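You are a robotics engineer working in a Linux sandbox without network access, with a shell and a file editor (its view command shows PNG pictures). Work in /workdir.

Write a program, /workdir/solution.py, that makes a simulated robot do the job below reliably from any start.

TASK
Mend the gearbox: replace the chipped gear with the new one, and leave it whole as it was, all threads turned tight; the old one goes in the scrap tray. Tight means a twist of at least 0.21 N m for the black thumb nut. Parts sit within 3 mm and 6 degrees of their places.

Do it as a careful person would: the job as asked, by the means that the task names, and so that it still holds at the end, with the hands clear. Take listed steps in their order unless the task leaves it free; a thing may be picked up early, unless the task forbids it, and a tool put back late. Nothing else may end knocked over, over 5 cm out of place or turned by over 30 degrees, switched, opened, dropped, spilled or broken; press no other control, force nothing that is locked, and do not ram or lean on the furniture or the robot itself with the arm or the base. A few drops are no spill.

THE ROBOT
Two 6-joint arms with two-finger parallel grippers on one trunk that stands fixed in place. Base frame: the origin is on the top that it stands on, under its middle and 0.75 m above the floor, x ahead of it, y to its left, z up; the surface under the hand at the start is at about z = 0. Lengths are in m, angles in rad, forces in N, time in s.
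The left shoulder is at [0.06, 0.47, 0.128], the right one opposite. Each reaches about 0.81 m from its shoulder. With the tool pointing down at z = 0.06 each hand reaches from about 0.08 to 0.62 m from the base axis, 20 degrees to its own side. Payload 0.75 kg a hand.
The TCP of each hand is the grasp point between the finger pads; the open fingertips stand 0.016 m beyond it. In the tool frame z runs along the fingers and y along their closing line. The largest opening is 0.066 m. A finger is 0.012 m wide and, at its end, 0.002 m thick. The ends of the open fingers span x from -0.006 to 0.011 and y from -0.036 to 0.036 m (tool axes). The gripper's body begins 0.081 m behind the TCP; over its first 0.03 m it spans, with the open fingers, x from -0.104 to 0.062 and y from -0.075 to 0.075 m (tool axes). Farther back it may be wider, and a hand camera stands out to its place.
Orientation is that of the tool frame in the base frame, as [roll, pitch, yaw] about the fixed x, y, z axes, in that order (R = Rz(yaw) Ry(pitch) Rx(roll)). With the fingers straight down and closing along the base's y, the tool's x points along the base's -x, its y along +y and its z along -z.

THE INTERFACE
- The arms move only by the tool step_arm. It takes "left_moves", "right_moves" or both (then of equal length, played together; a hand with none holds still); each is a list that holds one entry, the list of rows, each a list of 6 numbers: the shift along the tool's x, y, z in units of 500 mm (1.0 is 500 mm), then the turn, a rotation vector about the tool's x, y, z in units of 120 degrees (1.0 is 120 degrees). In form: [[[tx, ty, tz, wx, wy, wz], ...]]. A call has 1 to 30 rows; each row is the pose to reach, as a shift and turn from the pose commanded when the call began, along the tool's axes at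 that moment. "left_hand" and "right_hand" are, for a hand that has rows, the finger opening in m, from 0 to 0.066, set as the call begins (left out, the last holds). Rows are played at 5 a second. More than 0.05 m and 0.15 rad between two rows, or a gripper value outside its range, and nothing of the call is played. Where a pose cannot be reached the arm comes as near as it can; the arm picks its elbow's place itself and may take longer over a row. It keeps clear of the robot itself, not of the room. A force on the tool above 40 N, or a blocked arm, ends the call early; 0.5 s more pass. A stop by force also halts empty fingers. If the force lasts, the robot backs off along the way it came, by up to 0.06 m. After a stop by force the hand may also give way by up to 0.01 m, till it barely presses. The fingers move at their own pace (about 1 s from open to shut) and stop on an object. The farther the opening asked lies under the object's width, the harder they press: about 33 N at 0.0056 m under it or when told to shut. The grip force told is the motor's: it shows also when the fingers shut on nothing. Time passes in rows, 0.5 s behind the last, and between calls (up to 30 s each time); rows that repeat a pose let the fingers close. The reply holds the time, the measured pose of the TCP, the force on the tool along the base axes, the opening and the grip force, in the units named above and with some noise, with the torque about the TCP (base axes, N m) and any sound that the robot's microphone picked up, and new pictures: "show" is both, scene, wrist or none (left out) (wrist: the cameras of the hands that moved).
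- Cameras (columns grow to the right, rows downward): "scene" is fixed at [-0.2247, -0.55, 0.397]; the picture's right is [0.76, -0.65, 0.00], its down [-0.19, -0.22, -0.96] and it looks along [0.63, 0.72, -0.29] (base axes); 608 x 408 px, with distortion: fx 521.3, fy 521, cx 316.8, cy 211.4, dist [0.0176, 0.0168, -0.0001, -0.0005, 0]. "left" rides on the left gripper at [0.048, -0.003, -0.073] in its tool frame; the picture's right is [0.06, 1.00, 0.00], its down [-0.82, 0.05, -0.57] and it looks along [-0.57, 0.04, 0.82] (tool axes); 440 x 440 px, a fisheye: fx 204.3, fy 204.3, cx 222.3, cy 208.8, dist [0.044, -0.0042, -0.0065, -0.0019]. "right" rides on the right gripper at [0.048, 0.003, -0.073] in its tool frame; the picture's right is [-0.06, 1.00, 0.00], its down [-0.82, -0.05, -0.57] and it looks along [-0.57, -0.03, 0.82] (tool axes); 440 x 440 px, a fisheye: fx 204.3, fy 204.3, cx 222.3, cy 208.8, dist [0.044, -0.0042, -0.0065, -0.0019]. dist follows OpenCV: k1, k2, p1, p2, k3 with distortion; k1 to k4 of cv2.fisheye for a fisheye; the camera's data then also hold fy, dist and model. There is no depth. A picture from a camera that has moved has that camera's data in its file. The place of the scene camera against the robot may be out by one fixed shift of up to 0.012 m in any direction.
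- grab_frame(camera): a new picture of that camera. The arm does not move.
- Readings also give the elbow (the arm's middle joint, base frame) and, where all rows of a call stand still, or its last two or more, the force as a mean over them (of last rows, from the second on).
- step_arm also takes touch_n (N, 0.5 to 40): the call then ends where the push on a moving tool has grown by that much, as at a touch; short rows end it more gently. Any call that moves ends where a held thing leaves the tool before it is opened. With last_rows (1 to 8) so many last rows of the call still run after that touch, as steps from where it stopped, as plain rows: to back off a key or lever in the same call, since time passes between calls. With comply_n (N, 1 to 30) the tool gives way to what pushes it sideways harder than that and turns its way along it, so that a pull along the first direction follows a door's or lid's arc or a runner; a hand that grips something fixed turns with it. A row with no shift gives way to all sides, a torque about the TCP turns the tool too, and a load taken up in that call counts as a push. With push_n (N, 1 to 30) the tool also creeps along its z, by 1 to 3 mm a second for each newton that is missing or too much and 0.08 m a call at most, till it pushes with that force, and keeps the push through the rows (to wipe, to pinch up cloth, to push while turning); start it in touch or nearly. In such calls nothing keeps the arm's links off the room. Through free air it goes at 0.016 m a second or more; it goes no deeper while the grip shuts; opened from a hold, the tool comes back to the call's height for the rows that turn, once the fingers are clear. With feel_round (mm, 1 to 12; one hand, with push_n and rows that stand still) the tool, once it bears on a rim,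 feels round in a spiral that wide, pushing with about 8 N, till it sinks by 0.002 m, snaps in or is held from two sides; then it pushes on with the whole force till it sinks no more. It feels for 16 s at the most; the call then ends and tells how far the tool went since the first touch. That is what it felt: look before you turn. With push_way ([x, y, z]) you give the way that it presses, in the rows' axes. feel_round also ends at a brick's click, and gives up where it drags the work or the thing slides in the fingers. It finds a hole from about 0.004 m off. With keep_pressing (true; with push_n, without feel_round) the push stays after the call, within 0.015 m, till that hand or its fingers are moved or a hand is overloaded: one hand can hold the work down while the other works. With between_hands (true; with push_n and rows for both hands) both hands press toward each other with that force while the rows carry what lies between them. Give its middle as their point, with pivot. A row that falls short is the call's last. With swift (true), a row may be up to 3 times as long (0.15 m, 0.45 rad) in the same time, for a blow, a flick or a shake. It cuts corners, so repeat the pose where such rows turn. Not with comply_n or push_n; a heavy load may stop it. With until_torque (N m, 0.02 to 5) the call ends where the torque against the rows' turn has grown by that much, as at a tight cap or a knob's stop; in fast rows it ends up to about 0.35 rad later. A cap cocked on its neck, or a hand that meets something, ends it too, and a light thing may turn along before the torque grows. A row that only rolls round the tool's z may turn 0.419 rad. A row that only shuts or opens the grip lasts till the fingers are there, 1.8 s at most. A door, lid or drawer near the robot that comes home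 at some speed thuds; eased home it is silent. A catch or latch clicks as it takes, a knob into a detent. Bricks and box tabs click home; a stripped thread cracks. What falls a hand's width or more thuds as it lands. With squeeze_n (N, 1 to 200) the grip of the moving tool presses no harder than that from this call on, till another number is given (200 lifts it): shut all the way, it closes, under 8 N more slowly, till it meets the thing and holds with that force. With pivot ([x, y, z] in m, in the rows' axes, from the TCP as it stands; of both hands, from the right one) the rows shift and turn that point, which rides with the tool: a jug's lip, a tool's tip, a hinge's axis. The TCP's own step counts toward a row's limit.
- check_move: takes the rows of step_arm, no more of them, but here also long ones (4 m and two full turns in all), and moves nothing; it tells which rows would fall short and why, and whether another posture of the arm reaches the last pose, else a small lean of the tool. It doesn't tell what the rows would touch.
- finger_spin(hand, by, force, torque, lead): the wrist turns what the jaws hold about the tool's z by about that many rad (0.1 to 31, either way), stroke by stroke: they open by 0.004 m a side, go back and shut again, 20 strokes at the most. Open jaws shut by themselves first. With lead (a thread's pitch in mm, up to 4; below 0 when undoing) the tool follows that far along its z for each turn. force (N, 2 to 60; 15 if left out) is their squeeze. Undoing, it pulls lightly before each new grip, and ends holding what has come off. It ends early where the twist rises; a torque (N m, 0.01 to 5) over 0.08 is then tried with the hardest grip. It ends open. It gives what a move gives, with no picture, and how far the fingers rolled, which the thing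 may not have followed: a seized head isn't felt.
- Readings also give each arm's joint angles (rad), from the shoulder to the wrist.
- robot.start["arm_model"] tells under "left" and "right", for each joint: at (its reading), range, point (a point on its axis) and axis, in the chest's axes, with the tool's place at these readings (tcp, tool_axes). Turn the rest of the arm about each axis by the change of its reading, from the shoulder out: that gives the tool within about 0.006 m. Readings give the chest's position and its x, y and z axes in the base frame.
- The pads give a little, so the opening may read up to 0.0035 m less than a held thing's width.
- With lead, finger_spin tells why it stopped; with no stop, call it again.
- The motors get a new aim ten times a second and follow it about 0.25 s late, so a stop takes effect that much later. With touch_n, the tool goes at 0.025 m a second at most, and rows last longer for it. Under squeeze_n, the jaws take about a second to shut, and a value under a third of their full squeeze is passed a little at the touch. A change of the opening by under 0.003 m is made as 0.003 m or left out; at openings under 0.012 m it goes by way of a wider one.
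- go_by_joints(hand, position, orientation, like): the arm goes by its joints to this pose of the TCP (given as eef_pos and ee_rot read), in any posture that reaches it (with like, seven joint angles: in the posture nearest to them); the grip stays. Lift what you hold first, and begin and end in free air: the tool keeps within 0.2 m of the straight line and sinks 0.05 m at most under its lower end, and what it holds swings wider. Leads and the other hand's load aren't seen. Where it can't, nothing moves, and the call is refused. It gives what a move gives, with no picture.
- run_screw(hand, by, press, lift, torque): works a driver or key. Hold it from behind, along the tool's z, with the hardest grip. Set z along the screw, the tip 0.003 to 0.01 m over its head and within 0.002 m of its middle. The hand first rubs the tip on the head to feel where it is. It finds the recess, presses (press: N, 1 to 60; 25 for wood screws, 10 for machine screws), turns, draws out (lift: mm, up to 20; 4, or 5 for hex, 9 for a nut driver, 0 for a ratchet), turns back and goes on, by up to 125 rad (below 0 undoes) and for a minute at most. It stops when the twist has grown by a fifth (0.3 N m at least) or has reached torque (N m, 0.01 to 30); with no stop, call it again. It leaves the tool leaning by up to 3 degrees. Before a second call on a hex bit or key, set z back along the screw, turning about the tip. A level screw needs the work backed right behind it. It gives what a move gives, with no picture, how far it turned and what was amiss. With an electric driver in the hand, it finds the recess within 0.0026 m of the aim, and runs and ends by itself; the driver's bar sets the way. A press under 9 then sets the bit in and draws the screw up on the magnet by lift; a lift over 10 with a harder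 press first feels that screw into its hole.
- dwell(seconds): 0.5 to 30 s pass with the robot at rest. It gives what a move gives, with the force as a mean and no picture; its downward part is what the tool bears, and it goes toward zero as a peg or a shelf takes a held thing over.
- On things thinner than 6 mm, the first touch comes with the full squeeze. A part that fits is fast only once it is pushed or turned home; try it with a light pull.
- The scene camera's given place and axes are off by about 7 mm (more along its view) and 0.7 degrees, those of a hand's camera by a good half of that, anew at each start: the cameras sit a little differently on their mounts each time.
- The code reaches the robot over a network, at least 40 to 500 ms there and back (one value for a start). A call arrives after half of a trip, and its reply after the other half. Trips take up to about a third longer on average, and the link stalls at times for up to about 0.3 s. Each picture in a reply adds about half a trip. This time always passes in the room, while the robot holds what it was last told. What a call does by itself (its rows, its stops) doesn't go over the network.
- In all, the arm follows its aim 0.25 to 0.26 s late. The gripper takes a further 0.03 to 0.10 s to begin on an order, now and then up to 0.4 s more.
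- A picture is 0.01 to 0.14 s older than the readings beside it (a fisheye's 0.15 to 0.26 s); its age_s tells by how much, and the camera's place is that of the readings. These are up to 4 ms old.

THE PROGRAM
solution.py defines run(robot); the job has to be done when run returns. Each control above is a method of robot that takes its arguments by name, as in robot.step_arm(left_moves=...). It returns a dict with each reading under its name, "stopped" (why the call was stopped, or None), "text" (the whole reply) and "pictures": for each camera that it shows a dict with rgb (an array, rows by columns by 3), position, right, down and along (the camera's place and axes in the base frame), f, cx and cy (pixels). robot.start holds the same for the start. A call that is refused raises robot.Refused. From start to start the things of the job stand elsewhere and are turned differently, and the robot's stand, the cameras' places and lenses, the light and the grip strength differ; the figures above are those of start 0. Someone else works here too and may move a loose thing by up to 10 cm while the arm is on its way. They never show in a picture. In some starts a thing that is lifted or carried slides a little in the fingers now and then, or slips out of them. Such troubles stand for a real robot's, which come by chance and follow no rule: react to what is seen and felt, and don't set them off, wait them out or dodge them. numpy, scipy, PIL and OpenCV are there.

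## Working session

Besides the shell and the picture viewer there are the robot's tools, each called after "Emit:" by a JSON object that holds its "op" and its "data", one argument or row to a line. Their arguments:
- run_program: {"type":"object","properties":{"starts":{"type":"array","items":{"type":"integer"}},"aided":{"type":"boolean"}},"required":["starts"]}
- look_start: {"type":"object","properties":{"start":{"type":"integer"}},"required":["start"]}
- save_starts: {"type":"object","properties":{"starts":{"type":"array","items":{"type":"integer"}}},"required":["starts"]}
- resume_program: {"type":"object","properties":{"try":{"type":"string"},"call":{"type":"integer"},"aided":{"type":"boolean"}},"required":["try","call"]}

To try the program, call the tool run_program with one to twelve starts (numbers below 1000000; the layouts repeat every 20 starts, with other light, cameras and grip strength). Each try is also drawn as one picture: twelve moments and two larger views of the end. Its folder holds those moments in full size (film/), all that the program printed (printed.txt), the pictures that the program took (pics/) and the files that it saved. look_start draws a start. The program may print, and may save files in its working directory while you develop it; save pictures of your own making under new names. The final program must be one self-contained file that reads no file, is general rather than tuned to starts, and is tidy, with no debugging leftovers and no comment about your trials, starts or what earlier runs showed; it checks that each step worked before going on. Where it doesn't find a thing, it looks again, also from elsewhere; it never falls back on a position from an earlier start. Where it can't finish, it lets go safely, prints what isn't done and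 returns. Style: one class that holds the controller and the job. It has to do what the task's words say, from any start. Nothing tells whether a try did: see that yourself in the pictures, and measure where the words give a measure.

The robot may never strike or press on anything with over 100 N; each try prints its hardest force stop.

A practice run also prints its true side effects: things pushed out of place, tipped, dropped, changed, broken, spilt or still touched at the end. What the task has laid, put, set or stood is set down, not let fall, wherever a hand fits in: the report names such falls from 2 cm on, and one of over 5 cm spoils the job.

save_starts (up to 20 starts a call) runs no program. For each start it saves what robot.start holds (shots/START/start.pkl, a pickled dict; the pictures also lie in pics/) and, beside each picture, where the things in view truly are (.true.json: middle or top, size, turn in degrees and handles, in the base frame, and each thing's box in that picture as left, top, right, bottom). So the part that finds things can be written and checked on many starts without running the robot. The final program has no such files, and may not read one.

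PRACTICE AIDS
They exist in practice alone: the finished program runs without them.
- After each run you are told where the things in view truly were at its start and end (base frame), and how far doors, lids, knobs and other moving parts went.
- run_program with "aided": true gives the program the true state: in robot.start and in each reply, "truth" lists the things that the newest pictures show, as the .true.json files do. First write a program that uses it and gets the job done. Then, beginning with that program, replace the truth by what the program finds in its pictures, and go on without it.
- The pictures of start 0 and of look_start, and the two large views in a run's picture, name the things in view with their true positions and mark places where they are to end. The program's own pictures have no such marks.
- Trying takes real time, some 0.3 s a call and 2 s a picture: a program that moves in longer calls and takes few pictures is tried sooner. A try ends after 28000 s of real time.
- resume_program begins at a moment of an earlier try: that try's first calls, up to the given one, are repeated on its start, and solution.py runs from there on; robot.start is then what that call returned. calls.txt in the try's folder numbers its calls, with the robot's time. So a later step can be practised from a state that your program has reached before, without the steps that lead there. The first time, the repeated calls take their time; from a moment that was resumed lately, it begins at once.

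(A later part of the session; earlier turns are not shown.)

Emit:
{"op": "resume_program", "data": {
  "try": "047_start849",
  "call": 721,
  "aided": true
}}

```text
start 849: the program ran to its end; ended at 1782 s after 368 calls; force stops 0; side effects: none; picture: runs/051_start849/film.png
truly, at the start (base frame, m): twenty-eight-tooth gear middle [0.29, -0.002, 0.043], turned 96.0 degrees; new gear middle [0.464, 0.286, 0.007], turned -129.0 degrees; twenty-two-tooth gear middle [0.29, -0.002, 0.069], turned 98.0 degrees; nineteen-tooth gear middle [0.29, -0.002, 0.082], turned 99.0 degrees; hub gear middle [0.29, 0.042, 0.088], turned -90.0 degrees; end plate middle [0.29, 0.02, 0.106], turned -90.0 degrees; black thumb nut middle [0.29, 0.112, 0.118], turned -90.0 degrees; black thumb nut middle [0.29, -0.072, 0.118], turned -90.0 degrees; chipped gear middle [0.29, -0.002, 0.056], turned 97.0 degrees; scrap tray top [0.366, -0.236, 0.004], turned -77.0 degrees; packing card middle [0.36, 0.28, 0.003], turned -87.0 degrees; leaflet middle [0.597, 0.003, 0.133], turned -93.0 degrees; scrap tray middle [0.366, -0.236, 0.016], turned -77.0 degrees
truly, at the end (base frame, m): twenty-eight-tooth gear middle [0.29, -0.002, 0.043], turned 96.0 degrees; new gear middle [0.29, -0.002, 0.056], turned 156.0 degrees; nineteen-tooth gear middle [0.29, 0.042, 0.056], turned -91.0 degrees; twenty-two-tooth gear middle [0.29, -0.002, 0.069], turned 82.0 degrees; twenty-two-tooth gear middle [0.29, 0.042, 0.069], turned -73.0 degrees; nineteen-tooth gear middle [0.29, -0.002, 0.082], turned 81.0 degrees; hub gear middle [0.29, 0.042, 0.088], turned -90.0 degrees; end plate middle [0.29, 0.02, 0.106], turned -90.0 degrees; black thumb nut middle [0.29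, 0.112, 0.118], turned -85.0 degrees; black thumb nut middle [0.29, -0.072, 0.118], turned -53.0 degrees; chipped gear middle [0.368, -0.235, 0.011], turned 25.0 degrees; scrap tray top [0.366, -0.236, 0.004], turned -77.0 degrees; scrap tray middle [0.366, -0.236, 0.016], turned -77.0 degrees; leaflet middle [0.597, 0.003, 0.133], turned -93.0 degrees; packing card middle [0.36, 0.28, 0.003], turned -87.0 degrees
left thumb nut -1 0/0:-22 0/-1:-46 -2/-2:-41 -2/-3:-42 -4/-4:-37 -5/-5:-27 -7/-7:-31 -8/-8:-25 -9/-9:-26 -10/-10:-17 -11/-11:-22 -13/-13:-22 -14/-14:-18 -16/-16:-15 -16/-16:-16 -18/-18:-7 -19/-19:-12 -20/-20:-8 -21/-22:-5 -23/-23:-3 -23/-24:-10 -25/-25:-2 -26/-26:-10 -27/-28:-8
left thumb nut 1 -27/-27:7 -26/-26:7 -25/-25:4 -23/-24:4 -22/-23:8 -21/-22:7 -20/-21:10 -19/-20:10 -18/-19:16 -17/-18:13 -16/-17:13 -15/-16:21 -13/-15:14 -12/-14:17 -11/-13:21 -10/-12:22 -9/-12:25 -8/-11:25 -7/-10:27 -6/-10:22 -5/-9:29 -3/-8:33 -3/-7:35 -2/-7:35 0/-6:36 0/-5:40 2/-4:42 3/-4:38 4/-3:45 5/-3:49 6/-2:44 7/-1:54 8/-1:53 9/0:55 11/0:52 11/0:54
right thumb nut -1 0/0:-26 -1/0:-29 -2/0:-38 -3/-1:-33 -4/-1:-34 -5/-2:-34 -7/-4:-30 -8/-5:-29 -9/-6:-30 -10/-7:-24 -12/-8:-27 -13/-9:-21 -14/-11:-21 -15/-12:-16 -17/-13:-13 -18/-14:-16 -19/-16:-9 -20/-17:-11 -22/-18:-8 -22/-19:-10 -24/-20:-6 -25/-21:-7 -26/-23:-7 -27/-24:-8
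right thumb nut 1 -27/-24:6 -26/-22:4 -24/-21:8 -23/-20:3 -22/-19:5 -21/-18:7 -20/-17:10 -19/-16:14 -18/-15:12 -17/-14:16 -16/-13:20 -15/-12:22 -14/-11:24 -12/-10:24 -11/-9:22 -11/-9:27 -9/-8:25 -8/-7:27 -7/-7:32 -6/-6:33 -5/-5:33 -4/-5:35 -3/-4:37 -2/-3:39 -1/-2:44 1/-2:43 2/-1:47 3/-1:47 3/0:49 5/1:52 6/1:60 7/2:50 8/2:55 9/2:54 11/3:49 12/3:49
```

```bash
cd /workdir && cp job_v11.py solution.py && cmp solution.py runs/047_start840/solution.py && echo restored
```

```text
restored
```

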